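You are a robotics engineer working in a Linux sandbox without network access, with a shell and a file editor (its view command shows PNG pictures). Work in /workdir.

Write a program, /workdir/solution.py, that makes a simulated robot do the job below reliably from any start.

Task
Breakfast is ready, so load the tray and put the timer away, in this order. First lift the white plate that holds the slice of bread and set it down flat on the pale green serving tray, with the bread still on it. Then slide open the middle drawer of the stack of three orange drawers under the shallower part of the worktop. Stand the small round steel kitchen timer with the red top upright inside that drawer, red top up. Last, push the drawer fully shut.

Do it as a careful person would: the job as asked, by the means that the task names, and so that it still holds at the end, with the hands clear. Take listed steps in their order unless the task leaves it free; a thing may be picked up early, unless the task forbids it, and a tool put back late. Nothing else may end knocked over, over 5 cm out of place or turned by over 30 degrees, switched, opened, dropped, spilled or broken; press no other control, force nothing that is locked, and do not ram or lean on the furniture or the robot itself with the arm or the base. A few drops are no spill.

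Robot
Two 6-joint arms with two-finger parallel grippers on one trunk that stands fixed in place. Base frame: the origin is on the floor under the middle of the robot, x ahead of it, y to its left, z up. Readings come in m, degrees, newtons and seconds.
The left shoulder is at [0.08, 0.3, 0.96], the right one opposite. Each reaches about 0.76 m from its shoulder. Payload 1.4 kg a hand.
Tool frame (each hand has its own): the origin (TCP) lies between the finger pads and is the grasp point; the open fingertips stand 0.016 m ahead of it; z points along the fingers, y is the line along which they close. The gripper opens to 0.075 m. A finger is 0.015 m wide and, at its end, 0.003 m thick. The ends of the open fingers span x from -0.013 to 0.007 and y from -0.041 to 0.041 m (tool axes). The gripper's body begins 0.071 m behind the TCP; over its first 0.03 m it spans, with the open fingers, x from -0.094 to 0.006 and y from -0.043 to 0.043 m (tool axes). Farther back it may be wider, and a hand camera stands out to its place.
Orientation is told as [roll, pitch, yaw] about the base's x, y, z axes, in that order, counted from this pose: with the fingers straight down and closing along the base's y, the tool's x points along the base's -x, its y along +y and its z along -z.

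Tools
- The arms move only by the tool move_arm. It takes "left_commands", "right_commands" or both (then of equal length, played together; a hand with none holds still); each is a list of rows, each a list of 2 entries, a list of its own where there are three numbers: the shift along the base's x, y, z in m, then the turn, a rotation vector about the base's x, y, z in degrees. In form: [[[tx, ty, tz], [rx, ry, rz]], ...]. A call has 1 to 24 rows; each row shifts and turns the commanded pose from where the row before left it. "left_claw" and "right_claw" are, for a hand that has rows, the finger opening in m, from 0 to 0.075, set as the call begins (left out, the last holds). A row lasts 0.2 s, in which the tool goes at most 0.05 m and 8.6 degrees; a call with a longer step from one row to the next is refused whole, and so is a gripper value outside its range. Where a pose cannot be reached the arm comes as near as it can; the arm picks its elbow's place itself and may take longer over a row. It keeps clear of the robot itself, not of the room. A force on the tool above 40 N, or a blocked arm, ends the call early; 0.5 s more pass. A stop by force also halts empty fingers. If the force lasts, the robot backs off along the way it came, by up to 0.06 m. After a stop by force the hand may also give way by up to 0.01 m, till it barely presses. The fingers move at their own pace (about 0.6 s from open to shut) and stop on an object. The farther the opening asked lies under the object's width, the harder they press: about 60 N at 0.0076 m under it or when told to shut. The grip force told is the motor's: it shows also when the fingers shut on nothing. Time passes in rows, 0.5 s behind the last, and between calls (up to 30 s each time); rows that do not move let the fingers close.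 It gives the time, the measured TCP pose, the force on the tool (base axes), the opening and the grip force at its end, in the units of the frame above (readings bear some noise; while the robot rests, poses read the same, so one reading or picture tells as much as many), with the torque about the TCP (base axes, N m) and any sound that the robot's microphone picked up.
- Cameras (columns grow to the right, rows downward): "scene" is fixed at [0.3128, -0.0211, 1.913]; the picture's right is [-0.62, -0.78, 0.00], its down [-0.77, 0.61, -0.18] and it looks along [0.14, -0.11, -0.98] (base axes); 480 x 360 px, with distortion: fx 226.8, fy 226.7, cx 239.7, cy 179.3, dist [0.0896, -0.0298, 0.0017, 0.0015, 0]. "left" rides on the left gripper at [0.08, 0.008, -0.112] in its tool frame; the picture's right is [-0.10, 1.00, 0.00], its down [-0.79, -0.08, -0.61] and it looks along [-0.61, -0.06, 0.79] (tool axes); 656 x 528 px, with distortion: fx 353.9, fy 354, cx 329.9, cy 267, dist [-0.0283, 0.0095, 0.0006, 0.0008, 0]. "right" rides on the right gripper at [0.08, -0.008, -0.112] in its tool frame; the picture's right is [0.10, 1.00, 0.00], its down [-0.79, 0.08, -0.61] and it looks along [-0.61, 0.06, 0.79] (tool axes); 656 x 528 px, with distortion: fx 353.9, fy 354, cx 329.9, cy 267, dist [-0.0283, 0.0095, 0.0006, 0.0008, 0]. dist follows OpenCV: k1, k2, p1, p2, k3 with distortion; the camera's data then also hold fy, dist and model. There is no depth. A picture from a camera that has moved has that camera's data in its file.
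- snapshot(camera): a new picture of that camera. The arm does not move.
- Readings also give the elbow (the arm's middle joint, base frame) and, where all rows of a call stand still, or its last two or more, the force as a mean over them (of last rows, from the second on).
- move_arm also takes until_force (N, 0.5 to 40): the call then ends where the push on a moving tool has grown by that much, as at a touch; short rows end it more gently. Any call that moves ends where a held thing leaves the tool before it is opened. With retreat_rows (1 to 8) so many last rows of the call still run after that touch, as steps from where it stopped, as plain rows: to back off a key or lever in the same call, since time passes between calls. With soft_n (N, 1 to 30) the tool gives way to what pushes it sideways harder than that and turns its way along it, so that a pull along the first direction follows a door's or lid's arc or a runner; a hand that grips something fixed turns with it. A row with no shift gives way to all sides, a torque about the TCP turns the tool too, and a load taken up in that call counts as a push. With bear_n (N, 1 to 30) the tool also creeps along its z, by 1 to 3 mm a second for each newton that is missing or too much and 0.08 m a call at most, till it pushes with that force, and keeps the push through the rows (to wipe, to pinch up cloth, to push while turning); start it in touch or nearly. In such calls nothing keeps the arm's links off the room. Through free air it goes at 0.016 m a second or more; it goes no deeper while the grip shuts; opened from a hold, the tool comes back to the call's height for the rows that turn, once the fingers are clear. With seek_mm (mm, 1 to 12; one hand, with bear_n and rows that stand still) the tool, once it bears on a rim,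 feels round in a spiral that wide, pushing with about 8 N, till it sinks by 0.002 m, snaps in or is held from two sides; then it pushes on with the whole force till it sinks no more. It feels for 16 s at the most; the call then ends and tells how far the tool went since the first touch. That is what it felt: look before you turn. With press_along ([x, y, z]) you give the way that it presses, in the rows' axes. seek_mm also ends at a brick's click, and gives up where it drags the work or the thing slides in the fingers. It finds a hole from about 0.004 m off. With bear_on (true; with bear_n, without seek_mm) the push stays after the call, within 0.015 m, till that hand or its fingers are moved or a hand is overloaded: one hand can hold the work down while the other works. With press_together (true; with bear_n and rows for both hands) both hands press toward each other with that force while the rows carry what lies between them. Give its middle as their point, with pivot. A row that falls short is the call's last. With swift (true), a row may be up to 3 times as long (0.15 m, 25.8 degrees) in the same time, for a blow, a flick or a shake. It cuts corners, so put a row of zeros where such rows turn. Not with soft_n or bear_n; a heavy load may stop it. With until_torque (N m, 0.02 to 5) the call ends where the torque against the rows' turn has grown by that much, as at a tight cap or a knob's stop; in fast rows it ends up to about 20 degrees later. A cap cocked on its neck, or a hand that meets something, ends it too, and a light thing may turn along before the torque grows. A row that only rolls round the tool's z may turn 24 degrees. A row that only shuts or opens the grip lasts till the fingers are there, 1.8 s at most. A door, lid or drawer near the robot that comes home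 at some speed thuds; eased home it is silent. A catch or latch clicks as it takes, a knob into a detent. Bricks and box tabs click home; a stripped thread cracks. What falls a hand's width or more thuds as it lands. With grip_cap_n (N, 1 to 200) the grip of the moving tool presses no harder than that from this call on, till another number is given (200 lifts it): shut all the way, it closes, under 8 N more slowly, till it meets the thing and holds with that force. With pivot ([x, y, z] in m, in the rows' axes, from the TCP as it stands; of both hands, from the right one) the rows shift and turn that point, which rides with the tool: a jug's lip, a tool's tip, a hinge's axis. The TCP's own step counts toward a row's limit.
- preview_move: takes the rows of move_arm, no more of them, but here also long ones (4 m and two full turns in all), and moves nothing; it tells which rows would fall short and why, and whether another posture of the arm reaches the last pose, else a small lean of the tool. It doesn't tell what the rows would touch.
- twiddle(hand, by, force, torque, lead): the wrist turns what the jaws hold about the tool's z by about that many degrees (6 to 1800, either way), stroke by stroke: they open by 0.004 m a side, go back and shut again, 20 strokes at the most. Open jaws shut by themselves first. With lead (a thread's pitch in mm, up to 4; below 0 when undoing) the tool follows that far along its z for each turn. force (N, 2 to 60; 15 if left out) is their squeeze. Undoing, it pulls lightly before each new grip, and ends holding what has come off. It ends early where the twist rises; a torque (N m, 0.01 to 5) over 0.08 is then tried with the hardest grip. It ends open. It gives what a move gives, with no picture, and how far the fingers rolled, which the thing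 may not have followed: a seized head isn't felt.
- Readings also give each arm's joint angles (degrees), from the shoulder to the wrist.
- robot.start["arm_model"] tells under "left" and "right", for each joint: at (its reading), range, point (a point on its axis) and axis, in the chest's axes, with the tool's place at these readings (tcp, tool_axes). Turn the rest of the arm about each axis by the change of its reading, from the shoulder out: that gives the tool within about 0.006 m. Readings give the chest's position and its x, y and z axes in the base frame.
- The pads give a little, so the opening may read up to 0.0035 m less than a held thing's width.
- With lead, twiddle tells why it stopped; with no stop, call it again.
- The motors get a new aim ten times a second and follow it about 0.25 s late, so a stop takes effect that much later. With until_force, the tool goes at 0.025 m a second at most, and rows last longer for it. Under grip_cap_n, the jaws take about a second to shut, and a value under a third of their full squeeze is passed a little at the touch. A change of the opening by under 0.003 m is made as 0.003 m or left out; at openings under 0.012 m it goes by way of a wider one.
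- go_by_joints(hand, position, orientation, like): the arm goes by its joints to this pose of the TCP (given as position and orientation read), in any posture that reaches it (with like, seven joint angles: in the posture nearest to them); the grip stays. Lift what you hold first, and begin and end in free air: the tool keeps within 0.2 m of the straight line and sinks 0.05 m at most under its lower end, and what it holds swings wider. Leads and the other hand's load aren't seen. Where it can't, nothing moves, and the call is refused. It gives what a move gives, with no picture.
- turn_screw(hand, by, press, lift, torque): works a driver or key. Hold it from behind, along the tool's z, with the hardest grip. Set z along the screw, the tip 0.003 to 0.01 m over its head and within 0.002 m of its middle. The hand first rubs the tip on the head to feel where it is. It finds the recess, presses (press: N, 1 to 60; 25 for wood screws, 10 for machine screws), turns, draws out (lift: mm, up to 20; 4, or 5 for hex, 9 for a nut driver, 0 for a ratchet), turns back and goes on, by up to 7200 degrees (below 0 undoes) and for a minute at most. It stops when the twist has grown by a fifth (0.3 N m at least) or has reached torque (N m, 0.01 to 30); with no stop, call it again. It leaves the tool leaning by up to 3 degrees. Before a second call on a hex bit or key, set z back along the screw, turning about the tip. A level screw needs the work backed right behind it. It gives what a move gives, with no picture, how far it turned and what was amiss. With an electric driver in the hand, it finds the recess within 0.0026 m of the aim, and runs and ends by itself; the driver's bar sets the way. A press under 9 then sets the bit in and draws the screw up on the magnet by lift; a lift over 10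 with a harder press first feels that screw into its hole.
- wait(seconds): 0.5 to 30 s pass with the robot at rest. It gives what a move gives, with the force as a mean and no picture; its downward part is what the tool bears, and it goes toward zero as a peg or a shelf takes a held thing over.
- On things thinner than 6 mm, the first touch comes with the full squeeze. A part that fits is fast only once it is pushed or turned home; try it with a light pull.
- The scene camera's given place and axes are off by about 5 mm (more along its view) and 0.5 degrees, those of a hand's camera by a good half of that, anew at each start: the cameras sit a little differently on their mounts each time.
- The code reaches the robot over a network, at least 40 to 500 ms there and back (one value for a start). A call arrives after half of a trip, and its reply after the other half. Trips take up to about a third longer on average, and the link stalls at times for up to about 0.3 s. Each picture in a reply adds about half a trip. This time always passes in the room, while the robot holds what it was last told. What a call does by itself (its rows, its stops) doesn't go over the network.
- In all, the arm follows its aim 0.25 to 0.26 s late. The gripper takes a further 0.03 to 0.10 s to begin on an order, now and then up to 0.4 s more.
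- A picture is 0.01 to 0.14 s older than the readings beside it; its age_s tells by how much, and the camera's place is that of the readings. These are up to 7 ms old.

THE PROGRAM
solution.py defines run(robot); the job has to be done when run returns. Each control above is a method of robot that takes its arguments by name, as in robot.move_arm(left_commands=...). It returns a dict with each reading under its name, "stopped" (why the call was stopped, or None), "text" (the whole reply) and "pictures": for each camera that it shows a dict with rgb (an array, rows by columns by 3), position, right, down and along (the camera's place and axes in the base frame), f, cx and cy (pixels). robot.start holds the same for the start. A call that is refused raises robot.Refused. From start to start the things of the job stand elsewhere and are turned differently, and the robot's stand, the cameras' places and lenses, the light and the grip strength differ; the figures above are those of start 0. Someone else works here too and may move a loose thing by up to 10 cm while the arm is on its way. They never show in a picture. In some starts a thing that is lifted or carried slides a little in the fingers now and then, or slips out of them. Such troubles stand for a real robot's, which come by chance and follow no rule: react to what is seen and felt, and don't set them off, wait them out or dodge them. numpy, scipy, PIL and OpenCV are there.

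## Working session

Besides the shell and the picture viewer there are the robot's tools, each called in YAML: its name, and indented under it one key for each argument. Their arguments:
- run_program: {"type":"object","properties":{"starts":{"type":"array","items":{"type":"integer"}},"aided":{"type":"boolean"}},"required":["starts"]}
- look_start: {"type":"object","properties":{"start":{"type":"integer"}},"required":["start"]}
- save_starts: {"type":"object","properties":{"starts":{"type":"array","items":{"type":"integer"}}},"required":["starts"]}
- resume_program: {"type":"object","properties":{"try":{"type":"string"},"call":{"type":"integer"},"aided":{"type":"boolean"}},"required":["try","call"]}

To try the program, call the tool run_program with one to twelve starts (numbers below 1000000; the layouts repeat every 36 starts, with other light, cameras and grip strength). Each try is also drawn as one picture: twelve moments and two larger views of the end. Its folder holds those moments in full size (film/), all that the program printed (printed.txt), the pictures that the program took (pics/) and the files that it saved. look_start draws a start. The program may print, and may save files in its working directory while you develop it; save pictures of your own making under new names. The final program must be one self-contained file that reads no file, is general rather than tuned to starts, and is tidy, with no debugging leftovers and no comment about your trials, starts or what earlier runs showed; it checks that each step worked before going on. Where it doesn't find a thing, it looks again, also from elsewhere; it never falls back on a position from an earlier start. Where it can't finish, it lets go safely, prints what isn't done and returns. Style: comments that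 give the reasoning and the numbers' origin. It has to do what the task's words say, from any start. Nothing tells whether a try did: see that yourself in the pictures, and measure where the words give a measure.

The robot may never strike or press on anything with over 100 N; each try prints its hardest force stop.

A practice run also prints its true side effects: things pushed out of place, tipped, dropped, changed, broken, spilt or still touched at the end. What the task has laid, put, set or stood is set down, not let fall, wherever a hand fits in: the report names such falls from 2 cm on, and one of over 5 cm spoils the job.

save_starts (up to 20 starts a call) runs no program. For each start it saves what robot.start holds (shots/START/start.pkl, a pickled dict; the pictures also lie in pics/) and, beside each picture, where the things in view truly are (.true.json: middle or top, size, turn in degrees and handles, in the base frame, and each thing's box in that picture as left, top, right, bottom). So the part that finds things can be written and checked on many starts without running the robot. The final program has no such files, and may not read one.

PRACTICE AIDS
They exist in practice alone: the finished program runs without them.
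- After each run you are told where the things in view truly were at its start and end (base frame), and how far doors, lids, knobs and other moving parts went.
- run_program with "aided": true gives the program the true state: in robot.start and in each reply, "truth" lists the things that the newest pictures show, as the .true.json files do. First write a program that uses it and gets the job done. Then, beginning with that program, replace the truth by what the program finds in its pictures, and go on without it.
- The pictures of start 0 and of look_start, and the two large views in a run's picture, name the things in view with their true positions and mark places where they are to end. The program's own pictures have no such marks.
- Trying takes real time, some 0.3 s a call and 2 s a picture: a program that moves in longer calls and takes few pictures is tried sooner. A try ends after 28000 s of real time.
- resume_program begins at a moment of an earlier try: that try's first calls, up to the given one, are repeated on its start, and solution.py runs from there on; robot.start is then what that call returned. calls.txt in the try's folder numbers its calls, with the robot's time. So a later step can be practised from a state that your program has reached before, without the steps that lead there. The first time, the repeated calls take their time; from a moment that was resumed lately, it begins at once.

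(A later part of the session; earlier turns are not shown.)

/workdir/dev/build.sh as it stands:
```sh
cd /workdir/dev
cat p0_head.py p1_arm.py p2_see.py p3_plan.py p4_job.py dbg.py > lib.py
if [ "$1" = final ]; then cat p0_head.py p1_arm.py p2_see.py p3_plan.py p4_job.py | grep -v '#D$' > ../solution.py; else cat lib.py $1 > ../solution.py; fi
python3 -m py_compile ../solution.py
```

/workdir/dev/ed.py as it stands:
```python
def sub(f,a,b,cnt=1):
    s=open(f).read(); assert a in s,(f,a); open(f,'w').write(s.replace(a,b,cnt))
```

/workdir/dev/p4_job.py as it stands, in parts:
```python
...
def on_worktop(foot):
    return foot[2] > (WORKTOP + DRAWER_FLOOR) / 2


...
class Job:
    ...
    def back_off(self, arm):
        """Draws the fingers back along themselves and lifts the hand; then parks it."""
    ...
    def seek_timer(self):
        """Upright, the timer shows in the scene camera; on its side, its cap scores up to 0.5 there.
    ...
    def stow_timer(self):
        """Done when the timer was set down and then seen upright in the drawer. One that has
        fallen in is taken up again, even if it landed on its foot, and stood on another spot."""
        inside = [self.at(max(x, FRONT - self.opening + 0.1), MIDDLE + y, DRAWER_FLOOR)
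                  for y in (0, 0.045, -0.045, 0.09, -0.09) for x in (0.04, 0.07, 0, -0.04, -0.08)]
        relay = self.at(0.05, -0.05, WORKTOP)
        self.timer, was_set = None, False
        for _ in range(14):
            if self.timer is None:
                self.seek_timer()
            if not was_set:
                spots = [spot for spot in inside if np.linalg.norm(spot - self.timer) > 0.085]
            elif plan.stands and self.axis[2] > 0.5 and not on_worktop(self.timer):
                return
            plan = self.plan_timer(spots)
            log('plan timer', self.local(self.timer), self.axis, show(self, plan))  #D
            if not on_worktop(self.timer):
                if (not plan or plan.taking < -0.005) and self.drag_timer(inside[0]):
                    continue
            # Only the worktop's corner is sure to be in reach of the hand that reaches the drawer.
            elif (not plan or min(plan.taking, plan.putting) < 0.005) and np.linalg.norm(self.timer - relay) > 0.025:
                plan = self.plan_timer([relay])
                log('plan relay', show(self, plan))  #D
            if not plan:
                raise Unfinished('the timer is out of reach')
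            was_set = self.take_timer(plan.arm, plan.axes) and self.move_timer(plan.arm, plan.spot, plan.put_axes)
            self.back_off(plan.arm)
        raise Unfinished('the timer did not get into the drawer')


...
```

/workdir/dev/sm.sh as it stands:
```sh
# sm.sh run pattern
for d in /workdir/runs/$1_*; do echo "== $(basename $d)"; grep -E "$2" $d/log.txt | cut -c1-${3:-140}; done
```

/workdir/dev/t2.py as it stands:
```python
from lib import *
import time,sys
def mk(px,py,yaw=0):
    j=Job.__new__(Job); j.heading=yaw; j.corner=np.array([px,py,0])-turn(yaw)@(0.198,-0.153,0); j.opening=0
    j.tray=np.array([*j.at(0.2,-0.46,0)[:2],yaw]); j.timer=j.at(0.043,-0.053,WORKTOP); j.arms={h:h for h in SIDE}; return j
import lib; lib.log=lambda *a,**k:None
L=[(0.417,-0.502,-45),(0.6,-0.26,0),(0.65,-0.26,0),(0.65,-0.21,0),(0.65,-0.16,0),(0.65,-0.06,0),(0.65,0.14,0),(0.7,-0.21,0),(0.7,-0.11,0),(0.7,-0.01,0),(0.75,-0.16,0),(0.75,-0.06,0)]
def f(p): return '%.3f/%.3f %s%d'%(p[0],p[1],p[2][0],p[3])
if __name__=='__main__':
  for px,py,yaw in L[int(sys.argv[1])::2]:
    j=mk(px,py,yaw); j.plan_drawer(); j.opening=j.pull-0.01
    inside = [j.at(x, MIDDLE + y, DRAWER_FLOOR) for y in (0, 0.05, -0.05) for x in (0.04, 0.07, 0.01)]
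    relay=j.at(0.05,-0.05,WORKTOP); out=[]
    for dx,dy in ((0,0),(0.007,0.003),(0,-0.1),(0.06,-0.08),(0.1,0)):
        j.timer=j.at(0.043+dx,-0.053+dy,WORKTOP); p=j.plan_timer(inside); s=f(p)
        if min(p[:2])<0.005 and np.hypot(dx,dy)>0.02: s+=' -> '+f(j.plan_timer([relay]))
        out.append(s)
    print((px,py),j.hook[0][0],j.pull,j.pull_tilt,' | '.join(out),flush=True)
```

```bash
cd /workdir/dev; cat > /tmp/e.py <<'E'
from ed import sub
f='p4_job.py'
sub(f,"""        self.timer, was_set = None, False
        for _ in range(14):
            if self.timer is None:
                self.seek_timer()
            if not was_set:
                spots = [spot for spot in inside if np.linalg.norm(spot - self.timer) > 0.085]
            elif plan.stands and self.axis[2] > 0.5 and not on_worktop(self.timer):
                return
""","""        self.timer, was_set, was_stood = None, False, False
        for _ in range(14):
            if self.timer is None:
                self.seek_timer()
            if was_stood and self.axis[2] > 0.5 and not on_worktop(self.timer):
                return
            if not was_set:
                spots = [spot for spot in inside if np.linalg.norm(spot - self.timer) > 0.085]
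""")
sub(f,"""plan.spot, plan.put_axes)
            self.back_off(plan.arm)
""","""plan.spot, plan.put_axes)
            was_stood = was_set and plan.stands
            self.back_off(plan.arm)
""")
E
PYTHONPATH=. python3 /tmp/e.py; bash build.sh
```

```text
(no output)
```

run_program:
  starts: [2039,3044,3049,3055]
  aided: true

```text
start 2039: the program ran to its end; ended at 339 s after 196 calls; force stops 0; side effects: none; picture: runs/049_start2039/film.png
truly, at the start (base frame, m): side plate middle [0.65, -0.26, 0.924], turned -90.0 degrees; serving tray top [0.629, -0.538, 0.917], turned 0.0 degrees; linen drawer middle [0.813, 0.142, 0.535], slid to 0.0 (shut 0.0, open 0.4); kitchen timer middle [0.495, -0.16, 0.931], turned -90.0 degrees; dial middle [0.495, -0.16, 0.962], turned to 0.0 degrees (shut 0.0, open 355.0); slice of bread middle [0.649, -0.26, 0.927]; utensil drawer middle [0.657, -0.383, 0.767], slid to 0.0 (shut 0.0, open 0.4); serving tray middle [0.629, -0.538, 0.923], turned -1.0 degrees
truly, at the end (base frame, m): side plate middle [0.673, -0.53, 0.927], turned -107.0 degrees; serving tray top [0.629, -0.538, 0.917], turned 0.0 degrees; linen drawer middle [0.813, 0.142, 0.535], slid to 0.0 (shut 0.0, open 0.4); kitchen timer middle [0.86, 0.158, 0.47], turned -86.0 degrees
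truly, parts that move: linen drawer slides from 0 (shut) to 400 (open) mm: 0 at the start, 0 to 341.1 on the way, 0 at the end; dial turns from 0 (shut) to 355 (open) degrees: 0 at the start, 0 to 1.3 on the way, 1 at the end; utensil drawer slides from 0 (shut) to 400 (open) mm: 0 at the start, 0 to 0 on the way, 0 at the end; kettle switch turns from 0 (shut) to 14 (open) degrees: 0 at the start, 0 to 0 on the way, 0 at the end; tea drawer slides from 0 (shut) to 400 (open) mm: 0 at the start, 0 to 0 on the way, 0 at the end; disposal switch turns from -7 (shut) to 7 (open) degrees: -7 at the start, -7 to -7 on the way, -7 at the end; cutlery drawer slides from 0 (shut) to 400 (open) mm: 0 at the start, 0 to 0 on the way, -0 at the end; pan drawer slides from 0 (shut) to 400 (open) mm: 0 at the start, 0 to 0 on the way, 0 at the end

start 3044: the program ran to its end; ended at 291 s after 185 calls; force stops 0; side effects: none; picture: runs/049_start3044/film.png
truly, at the start (base frame, m): side plate middle [0.6, -0.26, 0.924], turned -90.0 degrees; serving tray top [0.634, -0.606, 0.917], turned 5.0 degrees; linen drawer middle [0.763, 0.142, 0.535], slid to 0.0 (shut 0.0, open 0.4); kitchen timer middle [0.445, -0.16, 0.931], turned -90.0 degrees; dial middle [0.445, -0.16, 0.962], turned to 0.0 degrees (shut 0.0, open 355.0); slice of bread middle [0.599, -0.26, 0.927]; utensil drawer middle [0.607, -0.383, 0.767], slid to 0.0 (shut 0.0, open 0.4); cutlery drawer middle [0.766, 0.142, 0.767], slid to 0.0 (shut 0.0, open 0.4)
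truly, at the end (base frame, m): side plate middle [0.673, -0.604, 0.927], turned -108.0 degrees; serving tray top [0.634, -0.606, 0.917], turned 5.0 degrees; linen drawer middle [0.763, 0.142, 0.535], slid to -0.0 (shut 0.0, open 0.4); kitchen timer middle [0.779, 0.192, 0.47], turned -1.0 degrees
truly, parts that move: linen drawer slides from 0 (shut) to 400 (open) mm: 0 at the start, 0 to 301.8 on the way, -0 at the end; dial turns from 0 (shut) to 355 (open) degrees: 0 at the start, 0 to 0 on the way, 0 at the end; utensil drawer slides from 0 (shut) to 400 (open) mm: 0 at the start, 0 to 0 on the way, 0 at the end; cutlery drawer slides from 0 (shut) to 400 (open) mm: 0 at the start, 0 to 0 on the way, -0 at the end; kettle switch turns from 0 (shut) to 14 (open) degrees: 0 at the start, 0 to 0 on the way, 0 at the end; kitchen scale tare button slides from 0 (shut) to 2 (open) mm: -0 at the start, -0 to -0 on the way, -0 at the end; kettle lid turns from 0 (shut) to 82 (open) degrees: -0 at the start, -0 to -0 on the way, -0 at the end; pan drawer slides from 0 (shut) to 400 (open) mm: 0 at the start, 0 to 0 on the way, 0 at the end

start 3049: the program ran to its end; ended at 294 s after 198 calls; force stops 0; side effects: none; picture: runs/049_start3049/film.png
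truly, at the start (base frame, m): side plate middle [0.65, -0.26, 0.924], turned -90.0 degrees; serving tray top [0.687, -0.54, 0.917], turned -2.0 degrees; linen drawer middle [0.813, 0.142, 0.535], slid to 0.0 (shut 0.0, open 0.4); kitchen timer middle [0.495, -0.16, 0.931], turned -90.0 degrees; dial middle [0.495, -0.16, 0.962], turned to 0.0 degrees (shut 0.0, open 355.0); slice of bread middle [0.649, -0.26, 0.927]; utensil drawer middle [0.657, -0.383, 0.767], slid to 0.0 (shut 0.0, open 0.4); serving tray middle [0.687, -0.54, 0.923], turned -3.0 degrees
truly, at the end (base frame, m): side plate middle [0.74, -0.537, 0.927], turned -110.0 degrees; serving tray top [0.687, -0.54, 0.917], turned -2.0 degrees; linen drawer middle [0.813, 0.142, 0.535], slid to 0.0 (shut 0.0, open 0.4); kitchen timer middle [0.859, 0.156, 0.47], turned -91.0 degrees
truly, parts that move: linen drawer slides from 0 (shut) to 400 (open) mm: 0 at the start, 0 to 345.9 on the way, 0 at the end; dial turns from 0 (shut) to 355 (open) degrees: 0 at the start, 0 to 0 on the way, 0 at the end; utensil drawer slides from 0 (shut) to 400 (open) mm: 0 at the start, 0 to 0 on the way, 0 at the end; kettle switch turns from 0 (shut) to 14 (open) degrees: 0 at the start, 0 to 0 on the way, 0 at the end; tea drawer slides from 0 (shut) to 400 (open) mm: 0 at the start, 0 to 0 on the way, 0 at the end; kettle lid turns from 0 (shut) to 82 (open) degrees: -0 at the start, -0 to -0 on the way, -0 at the end; disposal switch turns from -7 (shut) to 7 (open) degrees: -7 at the start, -7 to -7 on the way, -7 at the end; cutlery drawer slides from 0 (shut) to 400 (open) mm: 0 at the start, 0 to 0 on the way, -0 at the end

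start 3055: the program ran to its end; ended at 304 s after 193 calls; force stops 0; side effects: none; picture: runs/049_start3055/film.png
truly, at the start (base frame, m): side plate middle [0.75, -0.16, 0.924], turned -90.0 degrees; serving tray top [0.747, -0.472, 0.917], turned -7.0 degrees; linen drawer middle [0.913, 0.242, 0.535], slid to 0.0 (shut 0.0, open 0.4); kitchen timer middle [0.595, -0.06, 0.931], turned -90.0 degrees; dial middle [0.595, -0.06, 0.962], turned to 0.0 degrees (shut 0.0, open 355.0); utensil drawer middle [0.757, -0.283, 0.767], slid to 0.0 (shut 0.0, open 0.4); slice of bread middle [0.749, -0.16, 0.927]; serving tray middle [0.747, -0.472, 0.923], turned -8.0 degrees; disposal switch middle [0.73, 0.533, 0.77], turned to -7.0 degrees (shut -7.0, open 7.0)
truly, at the end (base frame, m): side plate middle [0.78, -0.471, 0.927], turned -109.0 degrees; serving tray top [0.747, -0.472, 0.917], turned -7.0 degrees; linen drawer middle [0.913, 0.242, 0.535], slid to -0.0 (shut 0.0, open 0.4); kitchen timer middle [0.932, 0.284, 0.47], turned -2.0 degrees
truly, parts that move: linen drawer slides from 0 (shut) to 400 (open) mm: 0 at the start, 0 to 377.9 on the way, -0 at the end; dial turns from 0 (shut) to 355 (open) degrees: 0 at the start, 0 to 0.3 on the way, 0.2 at the end; utensil drawer slides from 0 (shut) to 400 (open) mm: 0 at the start, 0 to 0 on the way, 0 at the end; disposal switch turns from -7 (shut) to 7 (open) degrees: -7 at the start, -7 to -7 on the way, -7 at the end; kettle switch turns from 0 (shut) to 14 (open) degrees: 0 at the start, 0 to 0 on the way, 0 at the end; tea drawer slides from 0 (shut) to 400 (open) mm: 0 at the start, 0 to 0 on the way, 0 at the end; cutlery drawer slides from 0 (shut) to 400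 (open) mm: 0 at the start, 0 to 0 on the way, -0 at the end; pan drawer slides from 0 (shut) to 400 (open) mm: 0 at the start, 0 to 0 on the way, 0 at the end
```

```bash
cd /workdir/dev; bash sm.sh 049 'STOP|thud|plan timer|seek|drag|floor|plan relay' 170
```

```text
== 049_start2039
[113] plan timer [ 0.0495 -0.0533  0.914 ] [0. 0. 1.] 39/36 l(-46,50)>(-46,50) l0 
[139] floor [0.5228 0.1512 0.5066] True | [0.519, 0.158, 0.47] tilt 2
== 049_start3044
[95] plan timer [ 0.0453 -0.0546  0.914 ] [0. 0. 1.] 39/32 l(-45,45)>(45,45) l0 
[129] floor [0.4866 0.1943 0.4858] True | [0.484, 0.192, 0.473] tilt 10
[151] TXT heard: thud 
== 049_start3049
[100] plan timer [ 0.0457 -0.055   0.914 ] [0. 0. 1.] 39/36 l(-45,50)>(-45,50) l0 
[142] floor [0.5211 0.1469 0.4663] True | [0.511, 0.157, 0.47] tilt 2
== 049_start3055
[100] plan timer [ 0.0477 -0.0501  0.914 ] [0. 0. 1.] 39/31 l(-31,50)>(59,50) l0 
[139] floor [0.5614 0.2957 0.4761] True | [0.556, 0.284, 0.471] tilt 4
```

```bash
cd /workdir/runs/049_start3044; grep -v feel log.txt | sed -n '/plan timer/,$p' | cut -c1-170; sed -n '145,156p' calls.txt | cut -c1-150; ls -l --time-style=full-iso ../049_*/log.txt ../049_*/solution.py; cat ../../dev/t13.py
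```

```text
[95] plan timer [ 0.0453 -0.0546  0.914 ] [0. 0. 1.] 39/32 l(-45,45)>(45,45) l0 
[95] travel left [-50.  28.  61.  46.   3.  -3.] direct 
[99] timer [ 0.459  -0.1588  0.9479] [0. 0. 1.] 1.94 [ 0.4069 -0.0993  1.0055] 75.0132 | [0.445, -0.16, 0.931] tilt 0
[101] timer [ 0.4554 -0.1585  0.9493] [0. 0. 1.] 1.89 [ 0.4218 -0.1233  0.9879] 67.453 | [0.445, -0.16, 0.931] tilt 0
[103] timer [ 0.4578 -0.1571  0.9499] [0. 0. 1.] 1.53 [ 0.4366 -0.1379  0.9689] 63.6977 | [0.445, -0.16, 0.931] tilt 0
[104] round [-1.7663  0.4722 -1.2521] 55.9014 | [0.445, -0.16, 0.931] tilt 0
[105] grip 0.0604 [ 0.457  -0.1581  0.9391] | [0.448, -0.158, 0.931] tilt 0
[107] lifted 0.0604 [ 0.4582 -0.1598  0.9708] | [0.451, -0.159, 0.962] tilt 0
[107] travel left [-24.  22.  86.  52.  41. -61.] direct 
[109] over 0.0604 [0.4776 0.1966 0.9698] | [0.472, 0.189, 0.961] tilt 4
[129] floor [0.4866 0.1943 0.4858] True | [0.484, 0.192, 0.473] tilt 10
[131] let go [0.4891 0.193  0.4863] | [0.486, 0.192, 0.47] tilt 0
[133] off [0.4805 0.1813 0.7588] | [0.486, 0.192, 0.47] tilt 0
[133] travel left [ 80. -25. 125.  45.   0.   0.] [ 21.  -0. 136.  13.  14. -23.] 
[137] travel left [-40.  22. 128.  30.   0.  50.] direct 
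[141] half shut [0.0779 0.2532 0.6548] [0.1569, -0.0]
[143] squeeze 0.0314 58.7 0.1582 [0.1574, -0.0]
[147] before [-0.0247  0.2438  0.6548] [0.1574, -0.0]
[149] pushed [0.134  0.2465 0.6489] [0.0282, -0.0]
[151] TXT heard: thud 
[151] home [0.1627 0.2474 0.6463] [-8.7, 0.3, 7.7] [-0.0, -0.0]
[165] front [0.1628 0.251  0.6453] [-10.7, 1.8, 7.1] [-0.0, -0.0]
[180] front [0.1635 0.2477 0.7233] [-10.9, 2.2, 6.3] [-0.0, -0.0]
[182] travel left [ 80. -25. 125.  45.   0.   0.] [-11.  49. 131. -43.  23.  59.] 
145 232.4 s move_arm
146 234.5 s move_arm
147 236.5 s move_arm
148 240.2 s move_arm
149 243.2 s move_arm
150 248.8 s move_arm
151 252.6 s move_arm
152 254.5 s move_arm
153 255.7 s move_arm
154 256.6 s move_arm
155 257.4 s move_arm
156 258.3 s move_arm
-rw-r--r-- 1 agent agent 10527 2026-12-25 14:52:10.245232129 +0000 ../049_start2039/log.txt
-rw-r--r-- 1 agent agent 75099 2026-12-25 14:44:30.026462044 +0000 ../049_start2039/solution.py
-rw-r--r-- 1 agent agent 10344 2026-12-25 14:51:41.869232129 +0000 ../049_start3044/log.txt
-rw-r--r-- 1 agent agent 75099 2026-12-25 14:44:36.161497049 +0000 ../049_start3044/solution.py
-rw-r--r-- 1 agent agent 10947 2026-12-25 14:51:38.817232129 +0000 ../049_start3049/log.txt
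-rw-r--r-- 1 agent agent 75099 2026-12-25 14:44:38.536161400 +0000 ../049_start3049/solution.py
-rw-r--r-- 1 agent agent 10617 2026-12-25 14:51:21.485232129 +0000 ../049_start3055/log.txt
-rw-r--r-- 1 agent agent 75099 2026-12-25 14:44:39.390193894 +0000 ../049_start3055/solution.py
from t2 import *
def inside(j): return [j.at(max(x, FRONT - j.opening + 0.1), MIDDLE + y, DRAWER_FLOOR) for y in (0, 0.05, -0.05) for x in (0.04, 0.07, 0, -0.04, -0.08)]
if __name__=='__main__':
  for px,py,yaw in L[int(sys.argv[1])::2]:
    j=mk(px,py,yaw); j.plan_drawer(); j.opening=j.pull-0.01; j.axis=UP; t0=time.time()
    out=[show(j,j.plan_timer(inside(j)))]
    j.timer=j.at(-0.02,MIDDLE,DRAWER_FLOOR); j.axis=-UP
    for k in range(3):
        p=j.plan_timer(inside(j)); out.append(show(j,p))
        if not p: break
        a=p.put_axes@p.axes.T@j.axis; out[-1]+=str(j.local(p.spot)[:2].round(2))
        if a[2]>0.7: break
        j.timer=p.spot; j.axis=turn(bearing(a))@X
    print((px,py),j.hook[0][0],' | '.join(out),'%.0fs'%(time.time()-t0),flush=True)
```

```bash
cd /workdir/dev; bash build.sh h2.py
```

```text
(no output)
```

run_program:
  starts: [4033,4035,4038,4040,4052,4063]
  aided: true

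```text
start 4033: the program ran to its end; ended at 214 s after 143 calls; force stops 0; side effects: timer tipped; timer was dropped, not set down; timer doesn't lie flat; picture: runs/050_start4033/film.png
truly, at the start (base frame, m): side plate middle [0.65, 0.14, 0.924], turned -90.0 degrees; serving tray top [0.689, -0.156, 0.917], turned -178.0 degrees; linen drawer middle [0.813, 0.542, 0.535], slid to 0.0 (shut 0.0, open 0.4); kitchen timer middle [0.495, 0.24, 0.931], turned -90.0 degrees; dial middle [0.495, 0.24, 0.962], turned to 0.0 degrees (shut 0.0, open 355.0); serving tray middle [0.689, -0.156, 0.923], turned -179.0 degrees; tea drawer middle [0.657, -0.49, 0.767], slid to 0.0 (shut 0.0, open 0.4); slice of bread middle [0.649, 0.14, 0.927]; saucer middle [0.57, -0.65, 0.924], turned -90.0 degrees; tea bag middle [0.57, -0.65, 0.924], turned -90.0 degrees; tea bag middle [0.57, -0.65, 0.932], turned -65.0 degrees; utensil drawer middle [0.657, 0.017, 0.767], slid to 0.0 (shut 0.0, open 0.4)
truly, at the end (base frame, m): side plate middle [0.65, 0.14, 0.924], turned -90.0 degrees; serving tray top [0.689, -0.156, 0.917], turned -178.0 degrees; linen drawer middle [0.436, 0.542, 0.535], slid to 0.3769 (shut 0.0, open 0.4); kitchen timer middle [0.719, 0.413, 0.48], turned 178.0 degrees; inside of the linen drawer top [0.483, 0.542, 0.449], turned -90.0 degrees
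truly, parts that move: linen drawer slides from 0 (shut) to 400 (open) mm: 0 at the start, 0 to 377 on the way, 376.9 at the end; dial turns from 0 (shut) to 355 (open) degrees: 0 at the start, 0 to 1 on the way, 1 at the end; tea drawer slides from 0 (shut) to 400 (open) mm: 0 at the start, 0 to 0 on the way, 0 at the end; utensil drawer slides from 0 (shut) to 400 (open) mm: 0 at the start, 0 to 0 on the way, 0 at the end; cutlery drawer slides from 0 (shut) to 400 (open) mm: 0 at the start, 0 to 0 on the way, -0 at the end; disposal switch turns from -7 (shut) to 7 (open) degrees: -7 at the start, -7 to -7 on the way, -7 at the end; pan drawer slides from 0 (shut) to 400 (open) mm: 0 at the start, 0 to 0 on the way, 0 at the end

start 4035: the program crashed; ended at 1724 s after 693 calls; force stops 0; side effects: timer tipped; timer was dropped, not set down; kitchen timer was let fall 25 cm into its place; picture: runs/050_start4035/film.png
truly, at the start (base frame, m): side plate middle [0.417, -0.502, 0.924], turned -135.0 degrees; serving tray top [0.24, -0.735, 0.917], turned -43.0 degrees; linen drawer middle [0.816, -0.333, 0.535], slid to 0.0 (shut 0.0, open 0.4); kitchen timer middle [0.378, -0.322, 0.931], turned -135.0 degrees; dial middle [0.378, -0.322, 0.962], turned to 0.0 degrees (shut 0.0, open 355.0); slice of bread middle [0.416, -0.502, 0.927]; cutlery drawer middle [0.819, -0.335, 0.767], slid to 0.0 (shut 0.0, open 0.4)
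truly, at the end (base frame, m): side plate middle [0.417, -0.502, 0.924], turned -135.0 degrees; serving tray top [0.24, -0.735, 0.917], turned -43.0 degrees; linen drawer middle [0.613, -0.129, 0.535], slid to 0.288 (shut 0.0, open 0.4); kitchen timer middle [0.63, 0.065, 0.494], turned -119.0 degrees; inside of the linen drawer top [0.646, -0.163, 0.449], turned -135.0 degrees; serving tray middle [0.24, -0.735, 0.923], turned -44.0 degrees; utensil drawer middle [0.335, -0.595, 0.767], slid to 0.0 (shut 0.0, open 0.4); slice of bread middle [0.416, -0.502, 0.927]; disposal switch middle [0.892, 0.002, 0.77], turned to -7.0 degrees (shut -7.0, open 7.0); dial middle [0.63, 0.065, 0.463], turned to 0.1 degrees (shut 0.0, open 355.0); kettle switch middle [0.4, -0.877, 0.952], turned to 0.0 degrees (shut 0.0, open 14.0)
truly, parts that move: linen drawer slides from 0 (shut) to 400 (open) mm: 0 at the start, 0 to 375.5 on the way, 288 at the end; dial turns from 0 (shut) to 355 (open) degrees: 0 at the start, 0 to 3.7 on the way, 0.1 at the end; cutlery drawer slides from 0 (shut) to 400 (open) mm: 0 at the start, 0 to 0 on the way, -0 at the end; kettle switch turns from 0 (shut) to 14 (open) degrees: 0 at the start, 0 to 0 on the way, 0 at the end; disposal switch turns from -7 (shut) to 7 (open) degrees: -7 at the start, -7 to -7 on the way, -7 at the end; utensil drawer slides from 0 (shut) to 400 (open) mm: 0 at the start, 0 to 0 on the way, 0 at the end
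Traceback (most recent call last):
  File "solution.py", line 1425, in run
    job.stow_timer(); log('RESULT ok', tt(job))
    ~~~~~~~~~~~~~~^^
  File "solution.py", line 1312, in stow_timer
    if (not plan or plan.taking < -0.005) and self.drag_timer(inside[0]):
                                              ~~~~~~~~~~~~~~~^^^^^^^^^^^
  File "solution.py", line 1222, in drag_timer
    self.back_off(arm)
    ~~~~~~~~~~~~~^^^^^
  File "solution.py", line 693, in back_off
    self.park(arm)
    ~~~~~~~~~^^^^^
  File "solution.py", line 675, in park
    self.travel(arm, parked(arm.hand))
    ~~~~~~~~~~~^^^^^^^^^^^^^^^^^^^^^^^
  File "solution.py", line 667, in travel
    raise Unfinished('the %s arm met something on its way' % arm.hand)
<run_path>.Unfinished: the left arm met something on its way

During handling of the above exception, another exception occurred:

Traceback (most recent call last):
  File "solution.py", line 1427, in run
    log('RESULT FAIL', e, tt(job)); job.give_up(); break
                                    ~~~~~~~~~~~^^
  File "solution.py", line 706, in give_up
    self.back_off(arm)
    ~~~~~~~~~~~~~^^^^^
  File "solution.py", line 693, in back_off
    self.park(arm)
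    ~~~~~~~~~^^^^^
  File "solution.py", line 675, in park
    self.travel(arm, parked(arm.hand))
    ~~~~~~~~~~~^^^^^^^^^^^^^^^^^^^^^^^
  File "solution.py", line 667, in travel
    raise Unfinished('the %s arm met something on its way' % arm.hand)
<run_path>.Unfinished: the left arm met something on its way

start 4038: the program ran to its end; ended at 633 s after 338 calls; force stops 0; side effects: none; picture: runs/050_start4038/film.png
truly, at the start (base frame, m): side plate middle [0.7, -0.11, 0.924], turned -90.0 degrees; serving tray top [0.712, -0.417, 0.917], turned 172.0 degrees; linen drawer middle [0.863, 0.292, 0.535], slid to 0.0 (shut 0.0, open 0.4); kitchen timer middle [0.545, -0.01, 0.931], turned -90.0 degrees; dial middle [0.545, -0.01, 0.962], turned to 0.0 degrees (shut 0.0, open 355.0); utensil drawer middle [0.707, -0.233, 0.767], slid to 0.0 (shut 0.0, open 0.4); serving tray middle [0.712, -0.417, 0.923], turned 171.0 degrees; slice of bread middle [0.699, -0.11, 0.927]; disposal switch middle [0.68, 0.583, 0.77], turned to -7.0 degrees (shut -7.0, open 7.0)
truly, at the end (base frame, m): side plate middle [0.7, -0.11, 0.924], turned -90.0 degrees; serving tray top [0.712, -0.417, 0.917], turned 172.0 degrees; linen drawer middle [0.497, 0.292, 0.535], slid to 0.3653 (shut 0.0, open 0.4); kitchen timer middle [0.498, 0.343, 0.47], turned -97.0 degrees; inside of the linen drawer top [0.545, 0.292, 0.449], turned -90.0 degrees
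truly, parts that move: linen drawer slides from 0 (shut) to 400 (open) mm: 0 at the start, 0 to 365.3 on the way, 365.3 at the end; dial turns from 0 (shut) to 355 (open) degrees: 0 at the start, 0 to 3.6 on the way, 0.5 at the end; utensil drawer slides from 0 (shut) to 400 (open) mm: 0 at the start, 0 to 0 on the way, 0 at the end; disposal switch turns from -7 (shut) to 7 (open) degrees: -7 at the start, -7 to -7 on the way, -7 at the end; cutlery drawer slides from 0 (shut) to 400 (open) mm: 0 at the start, 0 to 0 on the way, -0 at the end; pan drawer slides from 0 (shut) to 400 (open) mm: 0 at the start, 0 to 0 on the way, 0 at the end

start 4040: the program crashed; ended at 433 s after 191 calls; force stops 0; side effects: timer tipped; timer was dropped, not set down; timer doesn't lie flat; kitchen timer was let fall 47 cm into its place; picture: runs/050_start4040/film.png
truly, at the start (base frame, m): side plate middle [0.65, -0.26, 0.924], turned -90.0 degrees; serving tray top [0.662, -0.571, 0.917], turned 1.0 degrees; linen drawer middle [0.813, 0.142, 0.535], slid to 0.0 (shut 0.0, open 0.4); kitchen timer middle [0.495, -0.16, 0.931], turned -90.0 degrees; dial middle [0.495, -0.16, 0.962], turned to 0.0 degrees (shut 0.0, open 355.0); slice of bread middle [0.649, -0.26, 0.927]; disposal switch middle [0.63, 0.433, 0.77], turned to -7.0 degrees (shut -7.0, open 7.0); utensil drawer middle [0.657, -0.383, 0.767], slid to 0.0 (shut 0.0, open 0.4); serving tray middle [0.662, -0.571, 0.923], turned 0.0 degrees
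truly, at the end (base frame, m): side plate middle [0.65, -0.26, 0.924], turned -90.0 degrees; serving tray top [0.662, -0.571, 0.917], turned 1.0 degrees; linen drawer middle [0.444, 0.142, 0.535], slid to 0.3691 (shut 0.0, open 0.4); kitchen timer middle [0.313, 0.158, 0.481], turned 14.0 degrees; inside of the linen drawer top [0.491, 0.142, 0.449], turned -90.0 degrees; dial middle [0.32, 0.129, 0.483], turned to 9.1 degrees (shut 0.0, open 355.0); disposal switch middle [0.63, 0.433, 0.77], turned to -7.0 degrees (shut -7.0, open 7.0); tea towel middle [0.482, 0.144, 0.452], its own corners [[0.315, 0.256, 0.45], [0.317, 0.251, 0.452], [0.324, 0.253, 0.453], [0.328, 0.252, 0.455]], 26% lying open; cutlery drawer middle [0.816, 0.142, 0.767], slid to -0.0 (shut 0.0, open 0.4)
truly, parts that move: linen drawer slides from 0 (shut) to 400 (open) mm: 0 at the start, 0 to 369.1 on the way, 369.1 at the end; dial turns from 0 (shut) to 355 (open) degrees: 0 at the start, 0 to 30.2 on the way, 9.1 at the end; disposal switch turns from -7 (shut) to 7 (open) degrees: -7 at the start, -7 to -7 on the way, -7 at the end; utensil drawer slides from 0 (shut) to 400 (open) mm: 0 at the start, 0 to 0 on the way, 0 at the end; cutlery drawer slides from 0 (shut) to 400 (open) mm: 0 at the start, 0 to 0 on the way, -0 at the end; pan drawer slides from 0 (shut) to 400 (open) mm: 0 at the start, 0 to 0 on the way, 0 at the end
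Traceback (most recent call last):
  File "solution.py", line 1425, in run
    job.stow_timer(); log('RESULT ok', tt(job))
    ~~~~~~~~~~~~~~^^
  File "solution.py", line 1312, in stow_timer
    if (not plan or plan.taking < -0.005) and self.drag_timer(inside[0]):
                                              ~~~~~~~~~~~~~~~^^^^^^^^^^^
  File "solution.py", line 1222, in drag_timer
    self.back_off(arm)
    ~~~~~~~~~~~~~^^^^^
  File "solution.py", line 693, in back_off
    self.park(arm)
    ~~~~~~~~~^^^^^
  File "solution.py", line 675, in park
    self.travel(arm, parked(arm.hand))
    ~~~~~~~~~~~^^^^^^^^^^^^^^^^^^^^^^^
  File "solution.py", line 667, in travel
    raise Unfinished('the %s arm met something on its way' % arm.hand)
<run_path>.Unfinished: the left arm met something on its way

During handling of the above exception, another exception occurred:

Traceback (most recent call last):
  File "solution.py", line 1427, in run
    log('RESULT FAIL', e, tt(job)); job.give_up(); break
                                    ~~~~~~~~~~~^^
  File "solution.py", line 706, in give_up
    self.back_off(arm)
    ~~~~~~~~~~~~~^^^^^
  File "solution.py", line 693, in back_off
    self.park(arm)
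    ~~~~~~~~~^^^^^
  File "solution.py", line 675, in park
    self.travel(arm, parked(arm.hand))
    ~~~~~~~~~~~^^^^^^^^^^^^^^^^^^^^^^^
  File "solution.py", line 667, in travel
    raise Unfinished('the %s arm met something on its way' % arm.hand)
<run_path>.Unfinished: the left arm met something on its way

start 4052: the program ran to its end; ended at 144 s after 85 calls; force stops 0; side effects: timer was dropped, not set down; timer doesn't lie flat; kitchen timer was let fall 50 cm into its place; picture: runs/050_start4052/film.png
truly, at the start (base frame, m): side plate middle [0.6, -0.26, 0.924], turned -90.0 degrees; serving tray top [0.634, -0.606, 0.917], turned 5.0 degrees; linen drawer middle [0.763, 0.142, 0.535], slid to 0.0 (shut 0.0, open 0.4); kitchen timer middle [0.445, -0.16, 0.931], turned -90.0 degrees; dial middle [0.445, -0.16, 0.962], turned to 0.0 degrees (shut 0.0, open 355.0); slice of bread middle [0.599, -0.26, 0.927]; utensil drawer middle [0.607, -0.383, 0.767], slid to 0.0 (shut 0.0, open 0.4); cutlery drawer middle [0.766, 0.142, 0.767], slid to 0.0 (shut 0.0, open 0.4); serving tray middle [0.634, -0.606, 0.923], turned 4.0 degrees
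truly, at the end (base frame, m): side plate middle [0.6, -0.26, 0.924], turned -90.0 degrees; serving tray top [0.634, -0.606, 0.917], turned 5.0 degrees; linen drawer middle [0.441, 0.142, 0.535], slid to 0.3212 (shut 0.0, open 0.4); kitchen timer middle [0.331, 0.249, 0.471], turned -55.0 degrees; inside of the linen drawer top [0.489, 0.142, 0.449], turned -90.0 degrees
truly, parts that move: linen drawer slides from 0 (shut) to 400 (open) mm: 0 at the start, 0 to 321.2 on the way, 321.2 at the end; dial turns from 0 (shut) to 355 (open) degrees: 0 at the start, 0 to 1 on the way, 1 at the end; utensil drawer slides from 0 (shut) to 400 (open) mm: 0 at the start, 0 to 0 on the way, 0 at the end; cutlery drawer slides from 0 (shut) to 400 (open) mm: 0 at the start, 0 to 0 on the way, -0 at the end; disposal switch turns from -7 (shut) to 7 (open) degrees: -7 at the start, -7 to -7 on the way, -7 at the end; pan drawer slides from 0 (shut) to 400 (open) mm: 0 at the start, 0 to 0 on the way, 0 at the end

start 4063: the program crashed; ended at 124 s after 76 calls; force stops 0; side effects: none; picture: runs/050_start4063/film.png
truly, at the start (base frame, m): side plate middle [0.75, -0.16, 0.924], turned -90.0 degrees; serving tray top [0.747, -0.472, 0.917], turned -7.0 degrees; linen drawer middle [0.913, 0.242, 0.535], slid to 0.0 (shut 0.0, open 0.4); kitchen timer middle [0.595, -0.06, 0.931], turned -90.0 degrees; dial middle [0.595, -0.06, 0.962], turned to 0.0 degrees (shut 0.0, open 355.0); utensil drawer middle [0.757, -0.283, 0.767], slid to 0.0 (shut 0.0, open 0.4); slice of bread middle [0.749, -0.16, 0.927]; serving tray middle [0.747, -0.472, 0.923], turned -8.0 degrees; disposal switch middle [0.73, 0.533, 0.77], turned to -7.0 degrees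 (shut -7.0, open 7.0)
truly, at the end (base frame, m): side plate middle [0.75, -0.16, 0.924], turned -90.0 degrees; serving tray top [0.747, -0.472, 0.917], turned -7.0 degrees; linen drawer middle [0.538, 0.242, 0.535], slid to 0.3749 (shut 0.0, open 0.4); kitchen timer middle [0.609, -0.112, 0.931], turned -90.0 degrees; inside of the linen drawer top [0.585, 0.242, 0.449], turned -90.0 degrees
truly, parts that move: linen drawer slides from 0 (shut) to 400 (open) mm: 0 at the start, 0 to 375.3 on the way, 374.9 at the end; dial turns from 0 (shut) to 355 (open) degrees: 0 at the start, 0 to 0 on the way, 0 at the end; utensil drawer slides from 0 (shut) to 400 (open) mm: 0 at the start, 0 to 0 on the way, 0 at the end; disposal switch turns from -7 (shut) to 7 (open) degrees: -7 at the start, -7 to -7 on the way, -7 at the end; cutlery drawer slides from 0 (shut) to 400 (open) mm: 0 at the start, 0 to 0 on the way, -0 at the end; pan drawer slides from 0 (shut) to 400 (open) mm: 0 at the start, 0 to 0 on the way, 0 at the end
Traceback (most recent call last):
  File "solution.py", line 1424, in run
    drop(job, rng); job.look('scene'); log('DROPPED', tt(job))
    ~~~~^^^^^^^^^^
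  File "solution.py", line 1401, in drop
    plan = job.plan_timer(inside); arm = plan.arm
                                         ^^^^^^^^
AttributeError: 'NoneType' object has no attribute 'arm'
```

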